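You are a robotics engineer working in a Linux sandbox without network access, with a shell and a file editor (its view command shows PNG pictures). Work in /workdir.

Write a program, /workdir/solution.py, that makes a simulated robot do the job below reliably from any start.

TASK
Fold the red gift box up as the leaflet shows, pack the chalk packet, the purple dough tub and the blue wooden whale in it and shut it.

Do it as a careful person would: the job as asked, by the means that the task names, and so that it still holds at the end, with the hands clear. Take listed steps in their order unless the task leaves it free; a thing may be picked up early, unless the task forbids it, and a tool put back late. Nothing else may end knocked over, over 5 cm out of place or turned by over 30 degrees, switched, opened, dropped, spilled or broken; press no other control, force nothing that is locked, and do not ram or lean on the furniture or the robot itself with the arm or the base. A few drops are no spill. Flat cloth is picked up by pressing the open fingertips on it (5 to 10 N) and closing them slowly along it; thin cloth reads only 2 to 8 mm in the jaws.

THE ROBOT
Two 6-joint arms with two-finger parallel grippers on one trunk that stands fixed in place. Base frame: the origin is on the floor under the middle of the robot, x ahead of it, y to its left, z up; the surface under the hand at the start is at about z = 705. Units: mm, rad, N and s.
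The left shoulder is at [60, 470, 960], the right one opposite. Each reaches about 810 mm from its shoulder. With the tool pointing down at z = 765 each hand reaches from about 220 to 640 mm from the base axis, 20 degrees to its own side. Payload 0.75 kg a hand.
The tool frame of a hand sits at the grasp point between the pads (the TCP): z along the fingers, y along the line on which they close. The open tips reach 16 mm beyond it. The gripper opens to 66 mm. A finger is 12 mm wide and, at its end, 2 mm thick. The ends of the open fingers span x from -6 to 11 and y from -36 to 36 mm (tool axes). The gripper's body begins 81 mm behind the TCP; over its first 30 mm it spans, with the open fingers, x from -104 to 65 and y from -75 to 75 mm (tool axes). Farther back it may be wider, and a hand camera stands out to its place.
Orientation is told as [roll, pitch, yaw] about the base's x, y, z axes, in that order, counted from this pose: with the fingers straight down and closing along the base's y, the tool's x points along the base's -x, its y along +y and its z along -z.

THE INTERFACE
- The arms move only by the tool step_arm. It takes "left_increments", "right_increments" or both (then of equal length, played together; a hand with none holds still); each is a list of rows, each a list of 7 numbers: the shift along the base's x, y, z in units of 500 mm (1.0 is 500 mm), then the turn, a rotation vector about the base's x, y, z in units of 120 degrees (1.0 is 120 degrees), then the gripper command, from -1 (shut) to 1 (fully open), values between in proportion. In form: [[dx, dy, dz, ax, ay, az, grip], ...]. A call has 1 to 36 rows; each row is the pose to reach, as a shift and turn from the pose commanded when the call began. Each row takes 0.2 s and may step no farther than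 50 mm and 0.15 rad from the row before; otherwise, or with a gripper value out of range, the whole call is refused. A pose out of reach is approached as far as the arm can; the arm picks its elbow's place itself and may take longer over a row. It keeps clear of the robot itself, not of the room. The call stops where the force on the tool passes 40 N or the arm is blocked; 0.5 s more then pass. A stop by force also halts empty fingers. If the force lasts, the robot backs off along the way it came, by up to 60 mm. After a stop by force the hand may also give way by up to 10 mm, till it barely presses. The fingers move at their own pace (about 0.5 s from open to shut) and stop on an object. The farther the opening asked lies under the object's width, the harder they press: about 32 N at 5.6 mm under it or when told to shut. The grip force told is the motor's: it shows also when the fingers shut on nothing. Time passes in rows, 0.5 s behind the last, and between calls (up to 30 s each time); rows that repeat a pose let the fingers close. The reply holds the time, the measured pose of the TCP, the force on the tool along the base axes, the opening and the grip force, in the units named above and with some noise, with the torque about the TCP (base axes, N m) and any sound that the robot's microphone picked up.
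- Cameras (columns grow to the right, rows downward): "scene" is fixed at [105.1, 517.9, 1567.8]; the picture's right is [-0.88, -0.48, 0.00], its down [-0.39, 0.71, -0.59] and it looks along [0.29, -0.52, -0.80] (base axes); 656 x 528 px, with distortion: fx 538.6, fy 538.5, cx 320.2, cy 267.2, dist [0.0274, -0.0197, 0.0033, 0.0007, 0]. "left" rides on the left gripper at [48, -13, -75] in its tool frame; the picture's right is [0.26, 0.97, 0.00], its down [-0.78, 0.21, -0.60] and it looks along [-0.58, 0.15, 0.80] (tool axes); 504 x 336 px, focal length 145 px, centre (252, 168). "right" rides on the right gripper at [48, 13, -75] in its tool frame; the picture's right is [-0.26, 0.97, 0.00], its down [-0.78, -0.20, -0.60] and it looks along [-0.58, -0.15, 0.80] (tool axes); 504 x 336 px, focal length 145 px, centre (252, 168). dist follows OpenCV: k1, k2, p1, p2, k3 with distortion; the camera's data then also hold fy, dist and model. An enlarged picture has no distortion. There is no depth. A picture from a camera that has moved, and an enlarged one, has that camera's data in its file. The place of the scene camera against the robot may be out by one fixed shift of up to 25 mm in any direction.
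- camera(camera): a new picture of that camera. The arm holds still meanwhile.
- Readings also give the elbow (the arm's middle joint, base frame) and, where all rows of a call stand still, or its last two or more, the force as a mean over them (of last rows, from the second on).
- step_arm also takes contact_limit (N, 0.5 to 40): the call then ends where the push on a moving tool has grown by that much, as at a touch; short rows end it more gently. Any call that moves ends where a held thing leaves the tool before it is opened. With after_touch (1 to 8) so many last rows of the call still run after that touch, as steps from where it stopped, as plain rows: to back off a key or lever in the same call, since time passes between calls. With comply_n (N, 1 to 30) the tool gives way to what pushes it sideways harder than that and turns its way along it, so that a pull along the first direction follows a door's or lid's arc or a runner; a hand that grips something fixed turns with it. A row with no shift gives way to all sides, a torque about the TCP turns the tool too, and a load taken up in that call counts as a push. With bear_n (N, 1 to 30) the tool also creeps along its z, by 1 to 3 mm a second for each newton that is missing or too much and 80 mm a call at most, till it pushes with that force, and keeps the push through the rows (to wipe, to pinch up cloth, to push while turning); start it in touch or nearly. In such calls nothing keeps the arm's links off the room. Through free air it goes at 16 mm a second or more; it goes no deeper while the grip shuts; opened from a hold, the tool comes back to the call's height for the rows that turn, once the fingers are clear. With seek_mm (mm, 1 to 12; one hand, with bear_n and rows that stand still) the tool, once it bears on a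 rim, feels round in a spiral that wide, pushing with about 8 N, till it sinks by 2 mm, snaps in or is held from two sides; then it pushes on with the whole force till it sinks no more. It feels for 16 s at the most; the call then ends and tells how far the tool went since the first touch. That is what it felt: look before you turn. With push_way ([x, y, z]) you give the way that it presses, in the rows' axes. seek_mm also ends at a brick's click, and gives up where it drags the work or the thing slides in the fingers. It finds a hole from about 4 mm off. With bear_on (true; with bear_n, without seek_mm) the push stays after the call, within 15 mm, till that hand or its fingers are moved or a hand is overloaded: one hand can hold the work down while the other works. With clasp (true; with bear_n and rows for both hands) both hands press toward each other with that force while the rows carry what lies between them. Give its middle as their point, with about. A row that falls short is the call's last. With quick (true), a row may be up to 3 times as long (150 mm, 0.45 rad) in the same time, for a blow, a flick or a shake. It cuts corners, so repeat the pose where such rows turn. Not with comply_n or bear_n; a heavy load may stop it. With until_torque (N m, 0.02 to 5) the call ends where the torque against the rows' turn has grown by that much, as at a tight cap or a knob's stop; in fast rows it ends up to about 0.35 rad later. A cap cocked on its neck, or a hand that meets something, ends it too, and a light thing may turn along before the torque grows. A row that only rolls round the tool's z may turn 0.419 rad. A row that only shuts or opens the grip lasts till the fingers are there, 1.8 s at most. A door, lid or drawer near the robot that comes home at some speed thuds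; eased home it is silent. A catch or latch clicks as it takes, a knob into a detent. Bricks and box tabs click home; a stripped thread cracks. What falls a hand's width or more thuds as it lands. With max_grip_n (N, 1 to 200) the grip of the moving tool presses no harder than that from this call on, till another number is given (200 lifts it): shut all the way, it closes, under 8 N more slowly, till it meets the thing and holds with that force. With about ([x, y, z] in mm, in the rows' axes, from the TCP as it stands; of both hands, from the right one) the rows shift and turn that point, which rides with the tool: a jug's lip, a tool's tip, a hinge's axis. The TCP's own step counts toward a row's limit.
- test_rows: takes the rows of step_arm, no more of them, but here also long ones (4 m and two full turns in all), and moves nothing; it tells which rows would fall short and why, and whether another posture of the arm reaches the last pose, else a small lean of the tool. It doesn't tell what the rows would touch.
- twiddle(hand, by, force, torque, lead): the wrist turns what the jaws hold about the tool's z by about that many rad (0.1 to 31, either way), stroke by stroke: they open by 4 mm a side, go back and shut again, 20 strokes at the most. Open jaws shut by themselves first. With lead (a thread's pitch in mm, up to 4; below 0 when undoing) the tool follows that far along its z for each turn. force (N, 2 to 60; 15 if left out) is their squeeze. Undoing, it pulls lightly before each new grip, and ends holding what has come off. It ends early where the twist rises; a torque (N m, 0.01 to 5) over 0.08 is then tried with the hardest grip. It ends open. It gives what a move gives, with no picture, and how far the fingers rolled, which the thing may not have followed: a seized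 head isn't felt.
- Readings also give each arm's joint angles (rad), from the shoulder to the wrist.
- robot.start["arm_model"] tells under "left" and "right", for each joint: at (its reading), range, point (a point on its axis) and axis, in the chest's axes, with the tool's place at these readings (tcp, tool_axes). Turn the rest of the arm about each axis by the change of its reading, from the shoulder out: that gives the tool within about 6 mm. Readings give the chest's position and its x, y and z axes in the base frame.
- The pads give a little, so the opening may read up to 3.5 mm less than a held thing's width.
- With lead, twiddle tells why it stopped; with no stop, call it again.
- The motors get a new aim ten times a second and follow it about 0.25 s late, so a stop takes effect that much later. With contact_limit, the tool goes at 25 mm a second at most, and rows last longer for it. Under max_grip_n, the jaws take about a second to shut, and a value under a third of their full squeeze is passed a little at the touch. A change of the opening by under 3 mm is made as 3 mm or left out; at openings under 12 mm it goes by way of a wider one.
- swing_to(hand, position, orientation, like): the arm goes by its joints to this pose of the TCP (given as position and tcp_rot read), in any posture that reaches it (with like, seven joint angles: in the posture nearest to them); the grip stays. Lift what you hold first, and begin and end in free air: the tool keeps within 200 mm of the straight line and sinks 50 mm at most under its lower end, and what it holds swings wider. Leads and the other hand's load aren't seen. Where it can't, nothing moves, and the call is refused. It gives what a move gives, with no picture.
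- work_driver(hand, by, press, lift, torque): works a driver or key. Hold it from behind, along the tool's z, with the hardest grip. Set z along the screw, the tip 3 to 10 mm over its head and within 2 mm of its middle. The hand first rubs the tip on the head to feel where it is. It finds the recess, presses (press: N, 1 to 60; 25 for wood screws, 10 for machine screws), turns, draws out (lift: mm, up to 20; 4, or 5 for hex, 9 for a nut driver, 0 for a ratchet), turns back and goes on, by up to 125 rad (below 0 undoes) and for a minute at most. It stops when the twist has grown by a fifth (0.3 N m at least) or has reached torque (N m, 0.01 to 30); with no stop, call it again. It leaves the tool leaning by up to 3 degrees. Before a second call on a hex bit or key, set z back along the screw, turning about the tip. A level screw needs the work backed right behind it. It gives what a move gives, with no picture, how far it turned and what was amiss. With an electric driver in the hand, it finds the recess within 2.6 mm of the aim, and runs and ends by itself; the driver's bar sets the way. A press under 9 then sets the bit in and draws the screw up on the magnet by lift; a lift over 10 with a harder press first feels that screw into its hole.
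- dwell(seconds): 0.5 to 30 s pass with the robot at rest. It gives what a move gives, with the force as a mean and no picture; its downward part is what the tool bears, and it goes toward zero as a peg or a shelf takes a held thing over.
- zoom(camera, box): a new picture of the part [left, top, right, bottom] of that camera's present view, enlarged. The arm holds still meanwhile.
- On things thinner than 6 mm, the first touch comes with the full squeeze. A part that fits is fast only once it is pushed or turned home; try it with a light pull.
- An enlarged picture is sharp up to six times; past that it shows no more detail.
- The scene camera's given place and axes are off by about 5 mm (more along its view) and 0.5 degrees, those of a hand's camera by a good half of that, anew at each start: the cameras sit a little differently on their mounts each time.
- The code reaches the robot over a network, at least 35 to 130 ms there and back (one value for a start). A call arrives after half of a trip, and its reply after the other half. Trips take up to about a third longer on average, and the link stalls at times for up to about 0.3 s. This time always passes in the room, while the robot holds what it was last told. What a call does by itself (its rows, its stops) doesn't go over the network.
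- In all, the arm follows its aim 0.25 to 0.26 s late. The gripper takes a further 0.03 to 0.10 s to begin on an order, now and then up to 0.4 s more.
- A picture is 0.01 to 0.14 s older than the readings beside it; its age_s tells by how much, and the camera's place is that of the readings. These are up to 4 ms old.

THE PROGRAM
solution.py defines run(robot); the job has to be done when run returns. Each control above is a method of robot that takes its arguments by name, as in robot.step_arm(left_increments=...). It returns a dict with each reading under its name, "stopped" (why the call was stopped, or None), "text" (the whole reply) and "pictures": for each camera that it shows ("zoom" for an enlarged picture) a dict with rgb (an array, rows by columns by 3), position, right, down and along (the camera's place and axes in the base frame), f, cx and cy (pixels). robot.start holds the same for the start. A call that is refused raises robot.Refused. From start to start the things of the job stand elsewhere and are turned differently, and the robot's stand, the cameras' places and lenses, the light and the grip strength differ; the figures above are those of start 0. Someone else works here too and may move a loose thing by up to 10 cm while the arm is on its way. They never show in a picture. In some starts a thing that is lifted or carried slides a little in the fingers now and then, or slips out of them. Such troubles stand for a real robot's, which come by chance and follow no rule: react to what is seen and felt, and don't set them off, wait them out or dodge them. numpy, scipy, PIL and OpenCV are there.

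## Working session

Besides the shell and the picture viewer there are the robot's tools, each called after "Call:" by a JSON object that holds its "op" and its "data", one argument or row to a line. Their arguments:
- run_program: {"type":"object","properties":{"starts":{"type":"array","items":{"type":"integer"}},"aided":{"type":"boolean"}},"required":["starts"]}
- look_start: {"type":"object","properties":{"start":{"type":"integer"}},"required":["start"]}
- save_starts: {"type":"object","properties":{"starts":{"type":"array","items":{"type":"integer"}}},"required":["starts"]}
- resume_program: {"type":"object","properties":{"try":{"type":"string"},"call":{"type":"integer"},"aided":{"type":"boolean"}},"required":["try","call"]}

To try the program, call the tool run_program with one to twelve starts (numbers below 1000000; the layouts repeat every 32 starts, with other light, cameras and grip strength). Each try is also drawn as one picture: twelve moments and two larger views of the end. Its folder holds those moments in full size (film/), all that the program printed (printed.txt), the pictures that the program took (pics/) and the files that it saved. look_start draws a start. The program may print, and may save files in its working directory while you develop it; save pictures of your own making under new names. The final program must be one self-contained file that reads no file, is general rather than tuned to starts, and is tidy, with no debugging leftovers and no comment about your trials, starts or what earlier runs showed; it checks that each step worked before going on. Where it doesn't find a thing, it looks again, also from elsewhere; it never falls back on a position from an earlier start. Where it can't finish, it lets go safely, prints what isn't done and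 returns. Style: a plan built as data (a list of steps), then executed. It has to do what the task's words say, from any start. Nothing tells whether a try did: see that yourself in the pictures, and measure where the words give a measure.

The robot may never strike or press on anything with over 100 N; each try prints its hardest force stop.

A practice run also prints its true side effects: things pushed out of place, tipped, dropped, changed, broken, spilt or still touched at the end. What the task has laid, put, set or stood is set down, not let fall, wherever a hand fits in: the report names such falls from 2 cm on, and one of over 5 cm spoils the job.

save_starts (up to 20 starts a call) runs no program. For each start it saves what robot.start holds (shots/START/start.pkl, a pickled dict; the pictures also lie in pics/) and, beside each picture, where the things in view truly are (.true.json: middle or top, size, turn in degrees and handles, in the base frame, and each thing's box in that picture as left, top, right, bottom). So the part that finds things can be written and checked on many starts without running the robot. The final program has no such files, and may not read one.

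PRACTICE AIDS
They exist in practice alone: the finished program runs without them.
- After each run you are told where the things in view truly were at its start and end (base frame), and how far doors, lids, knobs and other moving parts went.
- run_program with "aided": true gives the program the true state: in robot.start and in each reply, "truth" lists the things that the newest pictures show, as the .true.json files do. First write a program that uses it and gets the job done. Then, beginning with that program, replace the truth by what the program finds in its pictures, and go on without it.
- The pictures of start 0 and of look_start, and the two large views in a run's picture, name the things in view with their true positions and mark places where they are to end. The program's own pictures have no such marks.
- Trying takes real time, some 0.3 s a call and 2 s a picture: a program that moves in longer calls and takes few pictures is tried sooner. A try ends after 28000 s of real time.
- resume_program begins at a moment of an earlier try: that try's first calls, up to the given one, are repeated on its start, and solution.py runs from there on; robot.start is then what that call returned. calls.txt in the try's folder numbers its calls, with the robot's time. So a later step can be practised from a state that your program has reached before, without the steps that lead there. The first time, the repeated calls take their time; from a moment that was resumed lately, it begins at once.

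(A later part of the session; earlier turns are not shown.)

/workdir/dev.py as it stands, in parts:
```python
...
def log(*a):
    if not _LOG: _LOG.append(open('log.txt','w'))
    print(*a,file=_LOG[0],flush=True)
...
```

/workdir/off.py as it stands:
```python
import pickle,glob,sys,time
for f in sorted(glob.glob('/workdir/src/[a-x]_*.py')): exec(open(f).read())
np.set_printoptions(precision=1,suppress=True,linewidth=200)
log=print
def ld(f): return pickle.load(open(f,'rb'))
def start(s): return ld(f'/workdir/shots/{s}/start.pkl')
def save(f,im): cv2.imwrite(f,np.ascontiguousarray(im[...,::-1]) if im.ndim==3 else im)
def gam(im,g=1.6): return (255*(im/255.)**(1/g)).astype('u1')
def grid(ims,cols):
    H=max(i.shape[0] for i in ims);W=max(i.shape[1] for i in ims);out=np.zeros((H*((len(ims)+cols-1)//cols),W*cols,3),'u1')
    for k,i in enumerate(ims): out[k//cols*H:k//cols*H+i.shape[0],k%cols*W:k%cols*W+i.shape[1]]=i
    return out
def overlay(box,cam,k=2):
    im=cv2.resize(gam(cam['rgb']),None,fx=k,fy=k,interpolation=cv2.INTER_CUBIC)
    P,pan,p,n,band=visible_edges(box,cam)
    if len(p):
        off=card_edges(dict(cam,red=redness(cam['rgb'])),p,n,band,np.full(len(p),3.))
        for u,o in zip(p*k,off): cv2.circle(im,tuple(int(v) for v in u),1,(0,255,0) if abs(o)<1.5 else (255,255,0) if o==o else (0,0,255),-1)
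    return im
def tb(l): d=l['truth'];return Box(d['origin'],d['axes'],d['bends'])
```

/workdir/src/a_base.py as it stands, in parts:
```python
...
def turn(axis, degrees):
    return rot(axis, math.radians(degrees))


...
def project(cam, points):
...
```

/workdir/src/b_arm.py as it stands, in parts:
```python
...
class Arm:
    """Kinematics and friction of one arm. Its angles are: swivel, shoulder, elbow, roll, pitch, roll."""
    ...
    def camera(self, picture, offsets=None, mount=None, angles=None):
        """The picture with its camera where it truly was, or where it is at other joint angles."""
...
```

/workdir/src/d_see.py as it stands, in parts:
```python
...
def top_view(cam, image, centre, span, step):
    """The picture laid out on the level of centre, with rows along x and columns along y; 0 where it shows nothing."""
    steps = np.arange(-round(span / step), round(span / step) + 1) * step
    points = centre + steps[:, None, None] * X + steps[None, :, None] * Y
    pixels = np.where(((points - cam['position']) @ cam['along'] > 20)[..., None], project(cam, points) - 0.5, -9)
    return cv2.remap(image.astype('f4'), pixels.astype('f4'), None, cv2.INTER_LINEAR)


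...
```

Call:
{"op": "run_program", "data": {
  "starts": [4,10,15,18,22,28,29,5],
  "aided": true
}}

```text
start 4: the program ran to its end; ended at 93 s after 65 calls; force stops 0; side effects: none; picture: runs/062_start4/film.png
truly, at the start (base frame, mm): red gift box middle [451.0, 312.0, 706.0], turned -17.0 degrees; chalk packet middle [596.0, -128.0, 720.0], turned -86.0 degrees; red gift box inside top [451.0, 313.0, 708.0], turned -17.0 degrees; purple dough tub middle [510.0, -137.0, 725.0], turned -91.0 degrees; blue wooden whale middle [427.0, -120.0, 720.0], turned -99.0 degrees; red gift box wall top middle [412.0, 186.0, 706.0], turned to -0.0 degrees (shut 90.0, open 0.0); red gift box inner wall middle [403.0, 159.0, 706.0], turned to -0.0 degrees (shut 90.0, open 0.0); red gift box front wall middle [421.0, 214.0, 706.0], turned to -0.0 degrees (shut 90.0, open 0.0); red gift box left front ear middle [309.0, 248.0, 706.0], turned to -0.0 degrees (shut 90.0, open 0.0); red gift box right front ear middle [532.0, 179.0, 706.0], turned to -0.0 degrees (shut 90.0, open 0.0); red gift box left side middle [339.0, 346.0, 706.0], turned to -0.0 degrees (shut 90.0, open 0.0); tray of presents middle [510.0, -127.0, 712.0], turned -91.0 degrees; red gift box right side middle [563.0, 277.0, 706.0], turned to 0.0 degrees (shut 90.0, open 0.0); red gift box back wall middle [481.0, 409.0, 706.0], turned to -0.0 degrees (shut 90.0, open 0.0); red gift box left back ear middle [369.0, 443.0, 706.0], turned to 0.0 degrees (shut 90.0, open 0.0); red gift box right back ear middle [593.0, 374.0, 706.0], turned to 0.0 degrees (shut 90.0, open 0.0)
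truly, at the end (base frame, mm): red gift box middle [451.0, 312.0, 706.0], turned -17.0 degrees; chalk packet middle [596.0, -128.0, 720.0], turned -86.0 degrees; red gift box inside top [451.0, 313.0, 708.0], turned -17.0 degrees; purple dough tub middle [510.0, -137.0, 725.0], turned -91.0 degrees; blue wooden whale middle [427.0, -120.0, 720.0], turned -99.0 degrees; tray of presents middle [510.0, -127.0, 712.0], turned -91.0 degrees; middle birch drawer middle [481.0, -178.0, 591.0], slid to 0.0 (shut 0.0, open 304.0); blue cylinder block middle [708.0, -93.0, 724.0], turned -73.0 degrees; green hexagon block middle [708.0, -199.0, 724.0], turned -39.0 degrees; red gift box left lid wing middle [409.0, 536.0, 706.0], turned to 0.0 degrees (shut 90.0, open 0.0); yellow triangle block middle [735.0, -143.0, 724.0], turned -56.0 degrees; red gift box inner wall middle [403.0, 159.0, 706.0], turned to -0.0 degrees (shut 90.0, open 0.0); blue stacking ring middle [685.0, 30.0, 714.0], turned -90.0 degrees; red gift box left back ear middle [369.0, 443.0, 706.0], turned to 0.0 degrees (shut 90.0, open 0.0); red cube block middle [730.0, -40.0, 721.0], turned -90.0 degrees; glockenspiel mallet middle [612.0, -370.0, 713.0], turned -90.0 degrees
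truly, parts that move: red gift box wall top turns from 90 (shut) to 0 (open) degrees: -0 at the start, -0 to -0 on the way, -0 at the end; red gift box inner wall turns from 90 (shut) to 0 (open) degrees: -0 at the start, -0 to -0 on the way, -0 at the end; red gift box front wall turns from 90 (shut) to 0 (open) degrees: -0 at the start, -0 to -0 on the way, -0 at the end; red gift box left front ear turns from 90 (shut) to 0 (open) degrees: -0 at the start, -0 to -0 on the way, -0 at the end; red gift box right front ear turns from 90 (shut) to 0 (open) degrees: -0 at the start, -0 to -0 on the way, -0 at the end; red gift box left side turns from 90 (shut) to 0 (open) degrees: -0 at the start, -0 to -0 on the way, -0 at the end; red gift box right side turns from 90 (shut) to 0 (open) degrees: 0 at the start, 0 to 0 on the way, 0 at the end; red gift box back wall turns from 90 (shut) to 0 (open) degrees: -0 at the start, -0 to -0 on the way, -0 at the end

start 10: the program ran to its end; ended at 103 s after 69 calls; force stops 0; side effects: none; picture: runs/062_start10/film.png
truly, at the start (base frame, mm): red gift box middle [314.0, 355.0, 706.0], turned -158.0 degrees; chalk packet middle [242.0, -60.0, 720.0], turned 103.0 degrees; red gift box inside top [315.0, 353.0, 708.0], turned -158.0 degrees; purple dough tub middle [326.0, -38.0, 725.0], turned 98.0 degrees; blue wooden whale middle [411.0, -42.0, 720.0], turned 90.0 degrees; tray of presents middle [327.0, -48.0, 712.0], turned 98.0 degrees; red gift box right lid wing middle [292.0, 127.0, 706.0], turned to 0.0 degrees (shut 90.0, open 0.0); red gift box lid flap middle [424.0, 85.0, 706.0], turned to 0.0 degrees (shut 90.0, open 0.0); red gift box lid middle [389.0, 170.0, 706.0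], turned to 0.0 degrees (shut 90.0, open 0.0); red gift box right back ear middle [244.0, 216.0, 706.0], turned to 0.0 degrees (shut 90.0, open 0.0); gift box leaflet middle [616.0, 423.0, 838.0], turned -81.0 degrees; red gift box left front ear middle [384.0, 494.0, 706.0], turned to -0.0 degrees (shut 90.0, open 0.0); red gift box left side middle [422.0, 399.0, 706.0], turned to 0.0 degrees (shut 90.0, open 0.0); red gift box back wall middle [352.0, 260.0, 706.0], turned to -0.0 degrees (shut 90.0, open 0.0); red gift box front wall middle [275.0, 450.0, 706.0], turned to -0.0 degrees (shut 90.0, open 0.0); blue stacking ring middle [535.0, 80.0, 714.0], turned -90.0 degrees
truly, at the end (base frame, mm): red gift box middle [314.0, 355.0, 706.0], turned -158.0 degrees; chalk packet middle [242.0, -60.0, 720.0], turned 103.0 degrees; red gift box inside top [315.0, 353.0, 708.0], turned -158.0 degrees; purple dough tub middle [326.0, -38.0, 725.0], turned 98.0 degrees; blue wooden whale middle [411.0, -42.0, 720.0], turned 90.0 degrees; tray of presents middle [327.0, -48.0, 712.0], turned 98.0 degrees; blue cylinder block middle [558.0, -43.0, 724.0], turned -73.0 degrees; red gift box lid flap middle [424.0, 85.0, 706.0], turned to 0.0 degrees (shut 90.0, open 0.0); green hexagon block middle [558.0, -149.0, 724.0], turned -39.0 degrees; yellow triangle block middle [585.0, -93.0, 724.0], turned -56.0 degrees; red cube block middle [580.0, 10.0, 721.0], turned -90.0 degrees; blue stacking ring middle [535.0, 80.0, 714.0], turned -90.0 degrees; red gift box right lid wing middle [292.0, 127.0, 706.0], turned to 0.0 degrees (shut 90.0, open 0.0); red gift box lid middle [389.0, 170.0, 706.0], turned to 0.0 degrees (shut 90.0, open 0.0); red gift box inner wall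 middle [254.0, 503.0, 706.0], turned to 0.0 degrees (shut 90.0, open 0.0); red gift box left lid wing middle [489.0, 207.0, 706.0], turned to 0.0 degrees (shut 90.0, open 0.0)
truly, parts that move: red gift box right lid wing turns from 90 (shut) to 0 (open) degrees: 0 at the start, 0 to 0 on the way, 0 at the end; red gift box lid flap turns from 90 (shut) to 0 (open) degrees: 0 at the start, 0 to 0 on the way, 0 at the end; red gift box lid turns from 90 (shut) to 0 (open) degrees: 0 at the start, 0 to 0 on the way, 0 at the end; red gift box right back ear turns from 90 (shut) to 0 (open) degrees: 0 at the start, 0 to 0 on the way, 0 at the end; red gift box left front ear turns from 90 (shut) to 0 (open) degrees: -0 at the start, -0 to -0 on the way, -0 at the end; red gift box left side turns from 90 (shut) to 0 (open) degrees: 0 at the start, 0 to 0 on the way, 0 at the end; red gift box back wall turns from 90 (shut) to 0 (open) degrees: -0 at the start, -0 to -0 on the way, -0 at the end; red gift box front wall turns from 90 (shut) to 0 (open) degrees: -0 at the start, -0 to -0 on the way, -0 at the end

start 15: the program ran to its end; ended at 102 s after 71 calls; force stops 0; side effects: none; picture: runs/062_start15/film.png
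truly, at the start (base frame, mm): red gift box middle [504.0, 239.0, 706.0], turned 153.0 degrees; chalk packet middle [573.0, -151.0, 720.0], turned -77.0 degrees; red gift box inside top [504.0, 238.0, 708.0], turned 153.0 degrees; purple dough tub middle [489.0, -172.0, 725.0], turned -82.0 degrees; blue wooden whale middle [405.0, -168.0, 720.0], turned -90.0 degrees; red gift box lid flap middle [370.0, -20.0, 706.0], turned to 0.0 degrees (shut 90.0, open 0.0); red gift box lid middle [413.0, 62.0, 706.0], turned to 0.0 degrees (shut 90.0, open 0.0); tray of presents middle [488.0, -162.0, 712.0], turned -82.0 degrees; red gift box left lid wing middle [506.0, 11.0, 706.0], turned to 0.0 degrees (shut 90.0, open 0.0); red gift box right lid wing middle [317.0, 109.0, 706.0], turned to 0.0 degrees (shut 90.0, open 0.0); red gift box right back ear middle [354.0, 203.0, 706.0], turned to 0.0 degrees (shut 90.0, open 0.0); red gift box back wall middle [457.0, 149.0, 706.0], turned to -0.0 degrees (shut 90.0, open 0.0); red gift box right side middle [400.0, 293.0, 706.0], turned to 0.0 degrees (shut 90.0, open 0.0); red gift box left back ear middle [562.0, 95.0, 706.0], turned to 0.0 degrees (shut 90.0, open 0.0); red gift box right front ear middle [448.0, 384.0, 706.0], turned to -0.0 degrees (shut 90.0, open 0.0); middle birch drawer middle [481.0, -228.0, 591.0], slid to 0.0 (shut 0.0, open 304.0)
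truly, at the end (base frame, mm): red gift box middle [504.0, 239.0, 706.0], turned 153.0 degrees; chalk packet middle [573.0, -151.0, 720.0], turned -77.0 degrees; red gift box inside top [504.0, 238.0, 708.0], turned 153.0 degrees; purple dough tub middle [489.0, -172.0, 725.0], turned -82.0 degrees; blue wooden whale middle [405.0, -168.0, 720.0], turned -90.0 degrees; tray of presents middle [488.0, -162.0, 712.0], turned -82.0 degrees; red gift box lid flap middle [370.0, -20.0, 706.0], turned to 0.0 degrees (shut 90.0, open 0.0); red gift box left lid wing middle [506.0, 11.0, 706.0], turned to 0.0 degrees (shut 90.0, open 0.0); middle birch drawer middle [481.0, -228.0, 591.0], slid to 0.0 (shut 0.0, open 304.0); red gift box lid middle [413.0, 62.0, 706.0], turned to 0.0 degrees (shut 90.0, open 0.0); red gift box right lid wing middle [317.0, 109.0, 706.0], turned to 0.0 degrees (shut 90.0, open 0.0); blue cylinder block middle [708.0, -143.0, 724.0], turned -73.0 degrees; green hexagon block middle [708.0, -249.0, 724.0], turned -39.0 degrees; red gift box left back ear middle [562.0, 95.0, 706.0], turned to 0.0 degrees (shut 90.0, open 0.0); yellow triangle block middle [735.0, -193.0, 724.0], turned -56.0 degrees; blue stacking ring middle [685.0, -20.0, 714.0], turned -90.0 degrees
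truly, parts that move: red gift box lid flap turns from 90 (shut) to 0 (open) degrees: 0 at the start, 0 to 0 on the way, 0 at the end; red gift box lid turns from 90 (shut) to 0 (open) degrees: 0 at the start, 0 to 0 on the way, 0 at the end; red gift box left lid wing turns from 90 (shut) to 0 (open) degrees: 0 at the start, 0 to 0 on the way, 0 at the end; red gift box right lid wing turns from 90 (shut) to 0 (open) degrees: 0 at the start, 0 to 0 on the way, 0 at the end; red gift box right back ear turns from 90 (shut) to 0 (open) degrees: 0 at the start, 0 to 0 on the way, 0 at the end; red gift box back wall turns from 90 (shut) to 0 (open) degrees: -0 at the start, -0 to -0 on the way, -0 at the end; red gift box right side turns from 90 (shut) to 0 (open) degrees: 0 at the start, 0 to 0 on the way, 0 at the end; red gift box left back ear turns from 90 (shut) to 0 (open) degrees: 0 at the start, 0 to 0 on the way, 0 at the end

start 18: the program ran to its end; ended at 106 s after 71 calls; force stops 0; side effects: none; picture: runs/062_start18/film.png
truly, at the start (base frame, mm): red gift box middle [308.0, 161.0, 706.0], turned -148.0 degrees; chalk packet middle [402.0, -308.0, 720.0], turned -103.0 degrees; red gift box inside top [309.0, 159.0, 708.0], turned -148.0 degrees; purple dough tub middle [317.0, -291.0, 725.0], turned -108.0 degrees; blue wooden whale middle [242.0, -250.0, 720.0], turned -116.0 degrees; red gift box back wall middle [361.0, 74.0, 706.0], turned to -0.0 degrees (shut 90.0, open 0.0); tray of presents middle [320.0, -281.0, 712.0], turned -108.0 degrees; red gift box right back ear middle [261.0, 13.0, 706.0], turned to 0.0 degrees (shut 90.0, open 0.0); red gift box lid middle [412.0, -9.0, 706.0], turned to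 0.0 degrees (shut 90.0, open 0.0); red gift box left back ear middle [461.0, 136.0, 706.0], turned to 0.0 degrees (shut 90.0, open 0.0); red gift box right side middle [208.0, 100.0, 706.0], turned to 0.0 degrees (shut 90.0, open 0.0); red gift box right lid wing middle [323.0, -67.0, 706.0], turned to 0.0 degrees (shut 90.0, open 0.0); red gift box left side middle [408.0, 222.0, 706.0], turned to 0.0 degrees (shut 90.0, open 0.0); red gift box left lid wing middle [505.0, 44.0, 706.0], turned to 0.0 degrees (shut 90.0, open 0.0); red gift box front wall middle [254.0, 248.0, 706.0], turned to -0.0 degrees (shut 90.0, open 0.0); red gift box lid flap middle [461.0, -88.0, 706.0], turned to 0.0 degrees (shut 90.0, open 0.0)
truly, at the end (base frame, mm): red gift box middle [308.0, 161.0, 706.0], turned -148.0 degrees; chalk packet middle [402.0, -308.0, 720.0], turned -103.0 degrees; red gift box inside top [309.0, 159.0, 708.0], turned -148.0 degrees; purple dough tub middle [317.0, -291.0, 725.0], turned -108.0 degrees; blue wooden whale middle [242.0, -250.0, 720.0], turned -116.0 degrees; tray of presents middle [320.0, -281.0, 712.0], turned -108.0 degrees; red gift box right lid wing middle [323.0, -67.0, 706.0], turned to 0.0 degrees (shut 90.0, open 0.0); red gift box right back ear middle [261.0, 13.0, 706.0], turned to 0.0 degrees (shut 90.0, open 0.0); red gift box lid flap middle [461.0, -88.0, 706.0], turned to 0.0 degrees (shut 90.0, open 0.0); red gift box lid middle [412.0, -9.0, 706.0], turned to 0.0 degrees (shut 90.0, open 0.0); blue cylinder block middle [558.0, -243.0, 724.0], turned -73.0 degrees; blue stacking ring middle [535.0, -120.0, 714.0], turned -90.0 degrees; red gift box back wall middle [361.0, 74.0, 706.0], turned to -0.0 degrees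 (shut 90.0, open 0.0); green hexagon block middle [558.0, -349.0, 724.0], turned -39.0 degrees; red cube block middle [580.0, -190.0, 721.0], turned -90.0 degrees; yellow triangle block middle [585.0, -293.0, 724.0], turned -56.0 degrees
truly, parts that move: red gift box back wall turns from 90 (shut) to 0 (open) degrees: -0 at the start, -0 to -0 on the way, -0 at the end; red gift box right back ear turns from 90 (shut) to 0 (open) degrees: 0 at the start, 0 to 0 on the way, 0 at the end; red gift box lid turns from 90 (shut) to 0 (open) degrees: 0 at the start, 0 to 0 on the way, 0 at the end; red gift box left back ear turns from 90 (shut) to 0 (open) degrees: 0 at the start, 0 to 0 on the way, 0 at the end; red gift box right side turns from 90 (shut) to 0 (open) degrees: 0 at the start, 0 to 0 on the way, 0 at the end; red gift box right lid wing turns from 90 (shut) to 0 (open) degrees: 0 at the start, 0 to 0 on the way, 0 at the end; red gift box left side turns from 90 (shut) to 0 (open) degrees: 0 at the start, 0 to 0 on the way, 0 at the end; red gift box left lid wing turns from 90 (shut) to 0 (open) degrees: 0 at the start, 0 to 0 on the way, 0 at the end

start 22: the program ran to its end; ended at 107 s after 67 calls; force stops 0; side effects: none; picture: runs/062_start22/film.png
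truly, at the start (base frame, mm): red gift box middle [469.0, 274.0, 706.0], turned 5.0 degrees; chalk packet middle [493.0, -201.0, 720.0], turned -149.0 degrees; red gift box inside top [469.0, 276.0, 708.0], turned 5.0 degrees; purple dough tub middle [446.0, -128.0, 725.0], turned -154.0 degrees; blue wooden whale middle [422.0, -47.0, 720.0], turned -162.0 degrees; red gift box left front ear middle [361.0, 162.0, 706.0], turned to -0.0 degrees (shut 90.0, open 0.0); red gift box left side middle [352.0, 264.0, 706.0], turned to 0.0 degrees (shut 90.0, open 0.0); red gift box front wall middle [478.0, 172.0, 706.0], turned to -0.0 degrees (shut 90.0, open 0.0); red gift box wall top middle [480.0, 143.0, 706.0], turned to -0.0 degrees (shut 90.0, open 0.0); tray of presents middle [455.0, -124.0, 712.0], turned -154.0 degrees; red gift box inner wall middle [483.0, 115.0, 706.0], turned to -0.0 degrees (shut 90.0, open 0.0); red gift box left back ear middle [343.0, 365.0, 706.0], turned to 0.0 degrees (shut 90.0, open 0.0); red gift box back wall middle [460.0, 376.0, 706.0], turned to -0.0 degrees (shut 90.0, open 0.0); red gift box right front ear middle [594.0, 182.0, 706.0], turned to -0.0 degrees (shut 90.0, open 0.0); red gift box right side middle [585.0, 284.0, 706.0], turned to 0.0 degrees (shut 90.0, open 0.0); red gift box left lid wing middle [345.0, 466.0, 706.0], turned to 0.0 degrees (shut 90.0, open 0.0)
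truly, at the end (base frame, mm): red gift box middle [469.0, 274.0, 706.0], turned 5.0 degrees; chalk packet middle [493.0, -201.0, 720.0], turned -149.0 degrees; red gift box inside top [469.0, 276.0, 708.0], turned 5.0 degrees; purple dough tub middle [446.0, -128.0, 725.0], turned -154.0 degrees; blue wooden whale middle [422.0, -47.0, 720.0], turned -162.0 degrees; tray of presents middle [455.0, -124.0, 712.0], turned -154.0 degrees; red gift box inner wall middle [483.0, 115.0, 706.0], turned to -0.0 degrees (shut 90.0, open 0.0); red gift box wall top middle [480.0, 143.0, 706.0], turned to -0.0 degrees (shut 90.0, open 0.0); red gift box left front ear middle [361.0, 162.0, 706.0], turned to -0.0 degrees (shut 90.0, open 0.0); blue stacking ring middle [635.0, -20.0, 714.0], turned -90.0 degrees; red gift box front wall middle [478.0, 172.0, 706.0], turned to -0.0 degrees (shut 90.0, open 0.0); blue cylinder block middle [658.0, -143.0, 724.0], turned -73.0 degrees; middle birch drawer middle [431.0, -228.0, 591.0], slid to 0.0 (shut 0.0, open 304.0); red cube block middle [680.0, -90.0, 721.0], turned -90.0 degrees; red gift box left lid wing middle [345.0, 466.0, 706.0], turned to 0.0 degrees (shut 90.0, open 0.0); red gift box lid flap middle [443.0, 565.0, 706.0], turned to 0.0 degrees (shut 90.0, open 0.0)
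truly, parts that move: red gift box left front ear turns from 90 (shut) to 0 (open) degrees: -0 at the start, -0 to -0 on the way, -0 at the end; red gift box left side turns from 90 (shut) to 0 (open) degrees: 0 at the start, 0 to 0 on the way, 0 at the end; red gift box front wall turns from 90 (shut) to 0 (open) degrees: -0 at the start, -0 to -0 on the way, -0 at the end; red gift box wall top turns from 90 (shut) to 0 (open) degrees: -0 at the start, -0 to -0 on the way, -0 at the end; red gift box inner wall turns from 90 (shut) to 0 (open) degrees: -0 at the start, -0 to -0 on the way, -0 at the end; red gift box left back ear turns from 90 (shut) to 0 (open) degrees: 0 at the start, 0 to 0 on the way, 0 at the end; red gift box back wall turns from 90 (shut) to 0 (open) degrees: -0 at the start, -0 to -0 on the way, -0 at the end; red gift box right front ear turns from 90 (shut) to 0 (open) degrees: -0 at the start, -0 to -0 on the way, -0 at the end

start 28: the program ran to its end; ended at 101 s after 64 calls; force stops 0; side effects: none; picture: runs/062_start28/film.png
truly, at the start (base frame, mm): red gift box middle [315.0, 407.0, 706.0], turned -150.0 degrees; chalk packet middle [425.0, -67.0, 720.0], turned -87.0 degrees; red gift box inside top [316.0, 406.0, 708.0], turned -150.0 degrees; purple dough tub middle [338.0, -74.0, 725.0], turned -92.0 degrees; blue wooden whale middle [256.0, -56.0, 720.0], turned -100.0 degrees; tray of presents middle [339.0, -64.0, 712.0], turned -92.0 degrees; red gift box back wall middle [366.0, 318.0, 706.0], turned to -0.0 degrees (shut 90.0, open 0.0); red gift box right lid wing middle [324.0, 179.0, 706.0], turned to 0.0 degrees (shut 90.0, open 0.0); blue cylinder block middle [558.0, -43.0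, 724.0], turned -73.0 degrees; red gift box lid flap middle [460.0, 154.0, 706.0], turned to 0.0 degrees (shut 90.0, open 0.0); blue stacking ring middle [535.0, 80.0, 714.0], turned -90.0 degrees; red gift box right side middle [214.0, 349.0, 706.0], turned to 0.0 degrees (shut 90.0, open 0.0); red gift box left side middle [417.0, 465.0, 706.0], turned to 0.0 degrees (shut 90.0, open 0.0); red gift box right back ear middle [264.0, 261.0, 706.0], turned to 0.0 degrees (shut 90.0, open 0.0); red gift box front wall middle [265.0, 496.0, 706.0], turned to -0.0 degrees (shut 90.0, open 0.0); red gift box left back ear middle [468.0, 377.0, 706.0], turned to 0.0 degrees (shut 90.0, open 0.0)
truly, at the end (base frame, mm): red gift box middle [315.0, 407.0, 706.0], turned -150.0 degrees; chalk packet middle [425.0, -67.0, 720.0], turned -87.0 degrees; red gift box inside top [316.0, 406.0, 708.0], turned -150.0 degrees; purple dough tub middle [338.0, -74.0, 725.0], turned -92.0 degrees; blue wooden whale middle [256.0, -56.0, 720.0], turned -100.0 degrees; tray of presents middle [339.0, -64.0, 712.0], turned -92.0 degrees; red gift box right lid wing middle [324.0, 179.0, 706.0], turned to 0.0 degrees (shut 90.0, open 0.0); red gift box left front ear middle [366.0, 554.0, 706.0], turned to -0.0 degrees (shut 90.0, open 0.0); red gift box inner wall middle [236.0, 546.0, 706.0], turned to -0.0 degrees (shut 90.0, open 0.0); red gift box wall top middle [250.0, 521.0, 706.0], turned to -0.0 degrees (shut 90.0, open 0.0); red gift box front wall middle [265.0, 496.0, 706.0], turned to -0.0 degrees (shut 90.0, open 0.0); red gift box lid flap middle [460.0, 154.0, 706.0], turned to 0.0 degrees (shut 90.0, open 0.0); blue cylinder block middle [558.0, -43.0, 724.0], turned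 -73.0 degrees; blue stacking ring middle [535.0, 80.0, 714.0], turned -90.0 degrees; red gift box right back ear middle [264.0, 261.0, 706.0], turned to 0.0 degrees (shut 90.0, open 0.0); green hexagon block middle [558.0, -149.0, 724.0], turned -39.0 degrees
truly, parts that move: red gift box back wall turns from 90 (shut) to 0 (open) degrees: -0 at the start, -0 to -0 on the way, -0 at the end; red gift box right lid wing turns from 90 (shut) to 0 (open) degrees: 0 at the start, 0 to 0 on the way, 0 at the end; red gift box lid flap turns from 90 (shut) to 0 (open) degrees: 0 at the start, 0 to 0 on the way, 0 at the end; red gift box right side turns from 90 (shut) to 0 (open) degrees: 0 at the start, 0 to 0 on the way, 0 at the end; red gift box left side turns from 90 (shut) to 0 (open) degrees: 0 at the start, 0 to 0 on the way, 0 at the end; red gift box right back ear turns from 90 (shut) to 0 (open) degrees: 0 at the start, 0 to 0 on the way, 0 at the end; red gift box front wall turns from 90 (shut) to 0 (open) degrees: -0 at the start, -0 to -0 on the way, -0 at the end; red gift box left back ear turns from 90 (shut) to 0 (open) degrees: 0 at the start, 0 to 0 on the way, 0 at the end

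start 29: the program ran to its end; ended at 92 s after 61 calls; force stops 0; side effects: none; picture: runs/062_start29/film.png
truly, at the start (base frame, mm): red gift box middle [504.0, 307.0, 706.0], turned -6.0 degrees; chalk packet middle [495.0, -142.0, 720.0], turned -67.0 degrees; red gift box inside top [504.0, 309.0, 708.0], turned -6.0 degrees; purple dough tub middle [417.0, -179.0, 725.0], turned -72.0 degrees; blue wooden whale middle [333.0, -190.0, 720.0], turned -80.0 degrees; red gift box left front ear middle [376.0, 218.0, 706.0], turned to -0.0 degrees (shut 90.0, open 0.0); red gift box left side middle [387.0, 320.0, 706.0], turned to 0.0 degrees (shut 90.0, open 0.0); red gift box front wall middle [493.0, 205.0, 706.0], turned to -0.0 degrees (shut 90.0, open 0.0); red gift box wall top middle [490.0, 177.0, 706.0], turned to -0.0 degrees (shut 90.0, open 0.0); tray of presents middle [414.0, -169.0, 712.0], turned -72.0 degrees; red gift box inner wall middle [487.0, 148.0, 706.0], turned to -0.0 degrees (shut 90.0, open 0.0); red gift box left back ear middle [398.0, 421.0, 706.0], turned to 0.0 degrees (shut 90.0, open 0.0); red gift box right front ear middle [609.0, 193.0, 706.0], turned to -0.0 degrees (shut 90.0, open 0.0); red gift box back wall middle [515.0, 409.0, 706.0], turned to -0.0 degrees (shut 90.0, open 0.0); red gift box right side middle [620.0, 295.0, 706.0], turned to 0.0 degrees (shut 90.0, open 0.0); left birch drawer middle [431.0, 194.0, 591.0], slid to 0.0 (shut 0.0, open 304.0)
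truly, at the end (base frame, mm): red gift box middle [504.0, 307.0, 706.0], turned -6.0 degrees; chalk packet middle [495.0, -142.0, 720.0], turned -67.0 degrees; red gift box inside top [504.0, 309.0, 708.0], turned -6.0 degrees; purple dough tub middle [417.0, -179.0, 725.0], turned -72.0 degrees; blue wooden whale middle [333.0, -190.0, 720.0], turned -80.0 degrees; tray of presents middle [414.0, -169.0, 712.0], turned -72.0 degrees; middle birch drawer middle [431.0, -228.0, 591.0], slid to 0.0 (shut 0.0, open 304.0); red gift box left lid wing middle [420.0, 520.0, 706.0], turned to 0.0 degrees (shut 90.0, open 0.0); blue cylinder block middle [658.0, -143.0, 724.0], turned -73.0 degrees; green hexagon block middle [658.0, -249.0, 724.0], turned -39.0 degrees; red gift box left back ear middle [398.0, 421.0, 706.0], turned to 0.0 degrees (shut 90.0, open 0.0); blue stacking ring middle [635.0, -20.0, 714.0], turned -90.0 degrees; yellow triangle block middle [685.0, -193.0, 724.0], turned -56.0 degrees; red gift box inner wall middle [487.0, 148.0, 706.0], turned to -0.0 degrees (shut 90.0, open 0.0); red gift box lid flap middle [535.0, 597.0, 706.0], turned to 0.0 degrees (shut 90.0, open 0.0); red cube block middle [680.0, -90.0, 721.0], turned -90.0 degrees
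truly, parts that move: red gift box left front ear turns from 90 (shut) to 0 (open) degrees: -0 at the start, -0 to -0 on the way, -0 at the end; red gift box left side turns from 90 (shut) to 0 (open) degrees: 0 at the start, 0 to 0 on the way, 0 at the end; red gift box front wall turns from 90 (shut) to 0 (open) degrees: -0 at the start, -0 to -0 on the way, -0 at the end; red gift box wall top turns from 90 (shut) to 0 (open) degrees: -0 at the start, -0 to -0 on the way, -0 at the end; red gift box inner wall turns from 90 (shut) to 0 (open) degrees: -0 at the start, -0 to -0 on the way, -0 at the end; red gift box left back ear turns from 90 (shut) to 0 (open) degrees: 0 at the start, 0 to 0 on the way, 0 at the end; red gift box right front ear turns from 90 (shut) to 0 (open) degrees: -0 at the start, -0 to -0 on the way, -0 at the end; red gift box back wall turns from 90 (shut) to 0 (open) degrees: -0 at the start, -0 to -0 on the way, -0 at the end

start 5: the program ran to its end; ended at 108 s after 72 calls; force stops 0; side effects: none; picture: runs/062_start5/film.png
truly, at the start (base frame, mm): red gift box middle [451.0, 171.0, 706.0], turned -174.0 degrees; chalk packet middle [473.0, -256.0, 720.0], turned -86.0 degrees; red gift box inside top [451.0, 169.0, 708.0], turned -174.0 degrees; purple dough tub middle [387.0, -264.0, 725.0], turned -91.0 degrees; blue wooden whale middle [304.0, -248.0, 720.0], turned -99.0 degrees; tray of presents middle [387.0, -254.0, 712.0], turned -91.0 degrees; red gift box lid flap middle [481.0, -120.0, 706.0], turned to 0.0 degrees (shut 90.0, open 0.0); red gift box right lid wing middle [366.0, -42.0, 706.0], turned to 0.0 degrees (shut 90.0, open 0.0); red gift box lid middle [472.0, -28.0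, 706.0], turned to 0.0 degrees (shut 90.0, open 0.0); blue stacking ring middle [585.0, -120.0, 714.0], turned -90.0 degrees; red gift box right back ear middle [345.0, 57.0, 706.0], turned to 0.0 degrees (shut 90.0, open 0.0); blue cylinder block middle [608.0, -243.0, 724.0], turned -73.0 degrees; red gift box right side middle [335.0, 159.0, 706.0], turned to 0.0 degrees (shut 90.0, open 0.0); red cube block middle [630.0, -190.0, 721.0], turned -90.0 degrees; red gift box back wall middle [462.0, 69.0, 706.0], turned to -0.0 degrees (shut 90.0, open 0.0); red gift box left lid wing middle [578.0, -20.0, 706.0], turned to 0.0 degrees (shut 90.0, open 0.0)
truly, at the end (base frame, mm): red gift box middle [451.0, 171.0, 706.0], turned -174.0 degrees; chalk packet middle [473.0, -256.0, 720.0], turned -86.0 degrees; red gift box inside top [451.0, 169.0, 708.0], turned -174.0 degrees; purple dough tub middle [387.0, -264.0, 725.0], turned -91.0 degrees; blue wooden whale middle [304.0, -248.0, 720.0], turned -99.0 degrees; tray of presents middle [387.0, -254.0, 712.0], turned -91.0 degrees; red gift box right lid wing middle [366.0, -42.0, 706.0], turned to 0.0 degrees (shut 90.0, open 0.0); red gift box lid flap middle [481.0, -120.0, 706.0], turned to 0.0 degrees (shut 90.0, open 0.0); middle birch drawer middle [381.0, -328.0, 591.0], slid to 0.0 (shut 0.0, open 304.0); red gift box lid middle [472.0, -28.0, 706.0], turned to 0.0 degrees (shut 90.0, open 0.0); red gift box right back ear middle [345.0, 57.0, 706.0], turned to 0.0 degrees (shut 90.0, open 0.0); blue stacking ring middle [585.0, -120.0, 714.0], turned -90.0 degrees; blue cylinder block middle [608.0, -243.0, 724.0], turned -73.0 degrees; green hexagon block middle [608.0, -349.0, 724.0], turned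 -39.0 degrees; red cube block middle [630.0, -190.0, 721.0], turned -90.0 degrees; yellow triangle block middle [635.0, -293.0, 724.0], turned -56.0 degrees
truly, parts that move: red gift box lid flap turns from 90 (shut) to 0 (open) degrees: 0 at the start, 0 to 0 on the way, 0 at the end; red gift box right lid wing turns from 90 (shut) to 0 (open) degrees: 0 at the start, 0 to 0 on the way, 0 at the end; red gift box lid turns from 90 (shut) to 0 (open) degrees: 0 at the start, 0 to 0 on the way, 0 at the end; red gift box right back ear turns from 90 (shut) to 0 (open) degrees: 0 at the start, 0 to 0 on the way, 0 at the end; red gift box right side turns from 90 (shut) to 0 (open) degrees: 0 at the start, 0 to 0 on the way, 0 at the end; red gift box back wall turns from 90 (shut) to 0 (open) degrees: -0 at the start, -0 to -0 on the way, -0 at the end; red gift box left lid wing turns from 90 (shut) to 0 (open) degrees: 0 at the start, 0 to 0 on the way, 0 at the end; red gift box right front ear turns from 90 (shut) to 0 (open) degrees: -0 at the start, -0 to -0 on the way, -0 at the end
```

```bash
cd /workdir; for d in runs/062_*; do echo $d $(cat $d/log.txt | cut -c1-150); done; cat > t.py <<'E'
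from off import *
SS=(4,10,15,18,22,28,29,5)
def load(s):
    D=ld(f'runs/062_start{s}/D.pkl');A=[]
    for d in D['arms']: a=Arm.__new__(Arm);a.__dict__.update(d);A.append(a)
    return D,*A
if __name__=='__main__':
    ims=[]
    for s in (10,15,28):
        D,L,R=load(s);ims+=[gam(p['rgb'],1.2) for p in(D['room'][0],D['room'][1],D['survey'],D['tray'])]
        print(D['survey']['rgb'].shape,D['survey']['f'],D['tray']['f'])
    save('v/m.png',grid(ims,4))
E
cp t.py d62.py; python3 d62.py
```

```text
runs/062_start10 7 [9.9 2.4 0. ] -0.17999981714140745 8 [9.3 1.8 0. ] -0.0968875549783661
runs/062_start15 8 [ 6. -3.4 0. ] -0.7682350952567276 8 [ 9. -0.4 0. ] -0.017789458005012193
runs/062_start18 8 [4.9 2.7 0. ] 0.17788644812051757 8 [ 2.1 -1.5 0. ] -0.49979613838905834
runs/062_start22 8 [ 1. -2.4 0. ] 0.11485728474220824 6 [2.7 1.9 0. ] 0.04943036292409886
runs/062_start28 7 [1.3 5.2 0. ] -0.007261196988622487 6 [ 1.2 10.2 0. ] -0.25949291636106864
runs/062_start29 8 [ 3.5 -9. 0. ] -0.45436342719777034 4 [ 5.8 -3. 0. ] -0.2325810325700539
runs/062_start4 8 [ 0.4 -6.2 0. ] 0.26357717311018547 6 [1.5 0.8 0. ] -0.34568153416711667
runs/062_start5 8 [-4.8 -6. 0. ] -0.800540615457237 8 [7.6 0.9 0. ] 0.04271975939050776
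(336, 504, 3) 291.5 289.2
(336, 504, 3) 291.5 302.4
(336, 504, 3) 304.9 290.3
```

View /workdir/v/m.png

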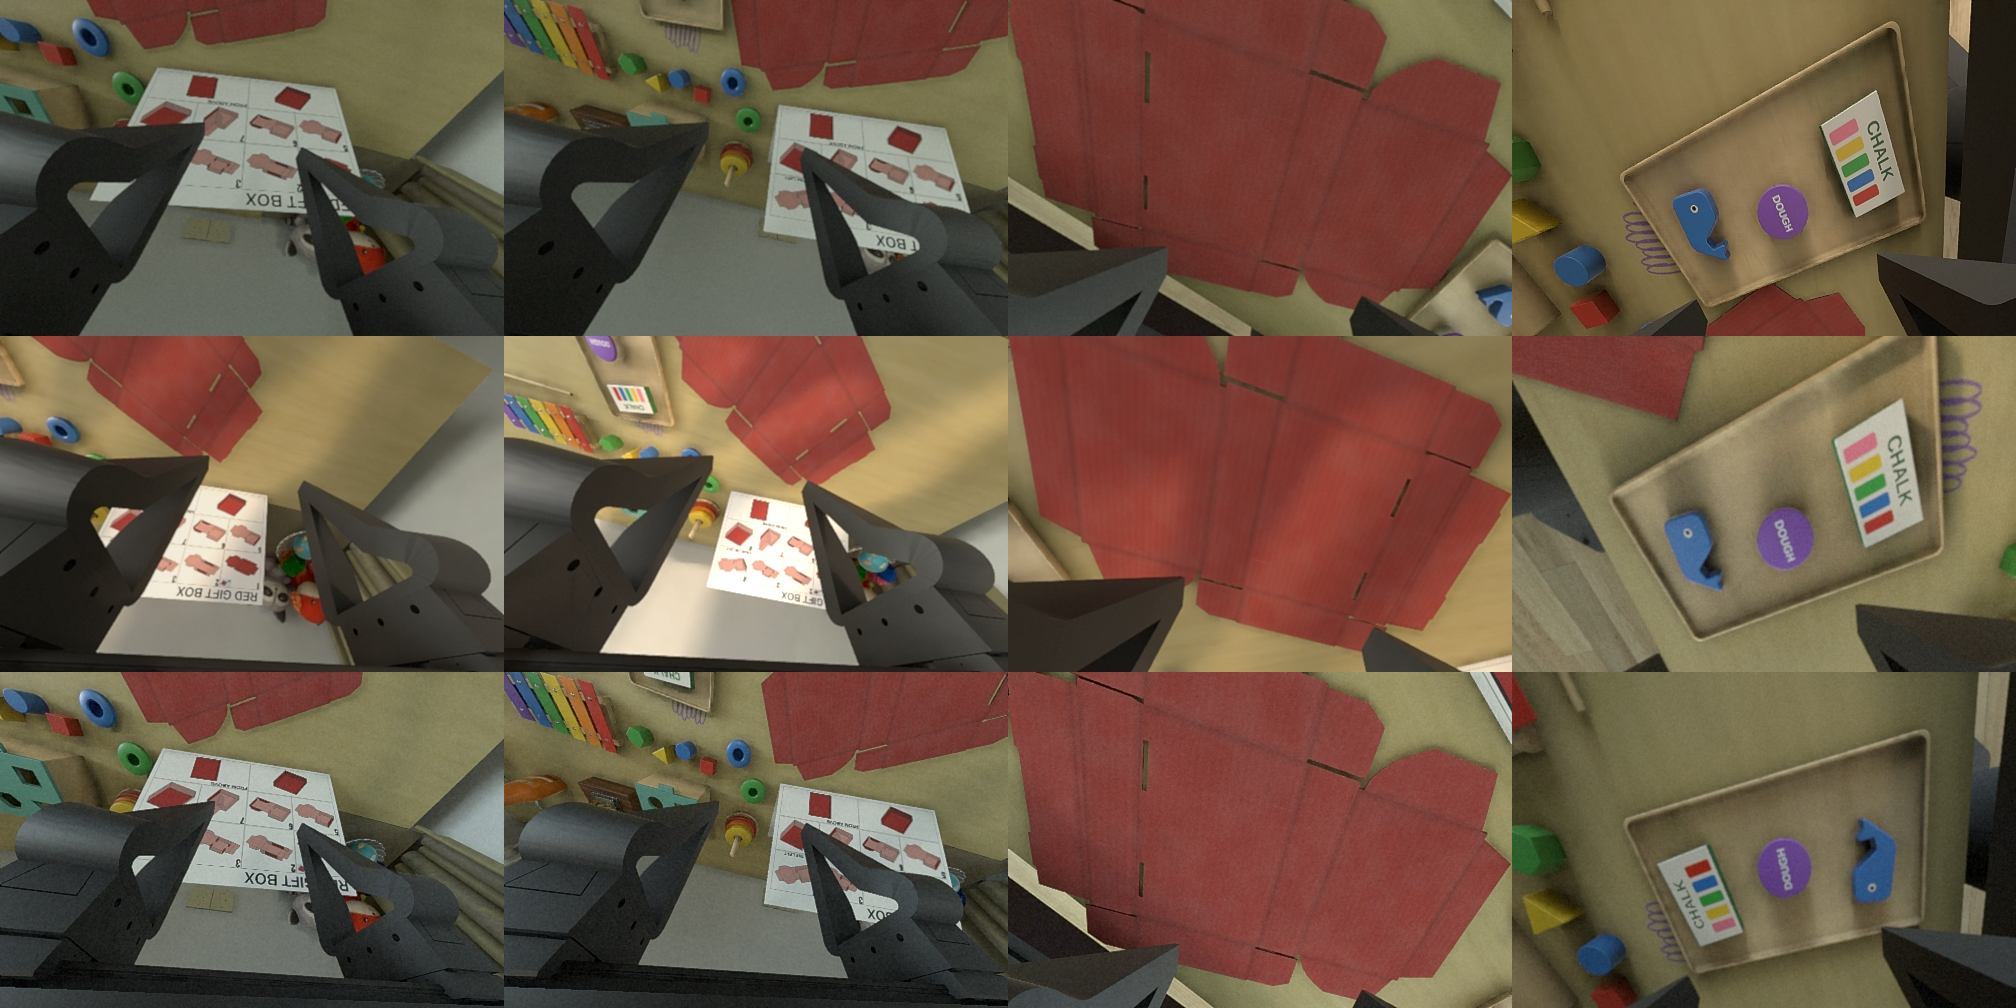

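```bash
cd /workdir; cat > t.py <<'E'
from d62 import *
ims=[];W=[]
for s in SS:
    D,L,R=load(s);cam=R.camera(D['tray']);T=D['truth'];c=np.array(T['tray of presents']['centre'])
    rgb=cv2.GaussianBlur(cam['rgb'].astype('f4'),(0,0),1)+4;uv=np.log(rgb[...,[0,2]]/rgb[...,1:2])
    def at(p): u,v=project(cam,p).astype(int);return np.median(uv[v-3:v+4,u-3:u+4].reshape(-1,2),0)
    R0=turn(Z,T['tray of presents']['yaw']);ch=T['chalk packet'];Rc=turn(Z,ch['yaw'])
    print(s,*[k+str((at(p)*100).round()) for k,p in dict(tray=c+R0@[55,-42,0],table=c+R0@[95,0,-7],tub=np.array(T['purple dough tub']['centre'])+[12,12,15],whale=np.array(T['blue wooden whale']['centre'])+[0,0,10]).items()])
    t=T['blue wooden whale'];cam=R.camera(D['close'][2])
    v=top_view(cam,cam['rgb'],np.array(t['centre'])+[0,0,10],55,.5);W.append(cv2.warpAffine(gam(v),cv2.getRotationMatrix2D((110,110),90-t['yaw'],1),(221,221)))
    if s in(4,15,22): ims+=[gam(p['rgb'],1.2) for p in D['close']]
save('v/m.png',np.vstack([grid(ims,3),cv2.resize(grid(W,8),(1512,189))]))
E
python3 t.py
```

```text
4 tray[ 18. -34.] table[ 14. -45.] tub[53. 77.] whale[-51.  43.]
10 tray[ 20. -40.] table[ 16. -52.] tub[38. 48.] whale[-44.  39.]
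15 tray[ 11. -32.] table[  7. -42.] tub[40. 72.] whale[-47.  41.]
18 tray[ 10. -27.] table[  6. -38.] tub[42. 78.] whale[-65.  49.]
22 tray[ 18. -35.] table[ 13. -41.] tub[53. 76.] whale[-67.  46.]
28 tray[ 14. -35.] table[  7. -42.] tub[47. 83.] whale[-66.  51.]
29 tray[ 17. -37.] table[ 15. -51.] tub[50. 75.] whale[-53.  45.]
5 tray[ 13. -31.] table[  9. -43.] tub[ 8. 20.] whale[-42.  41.]
```

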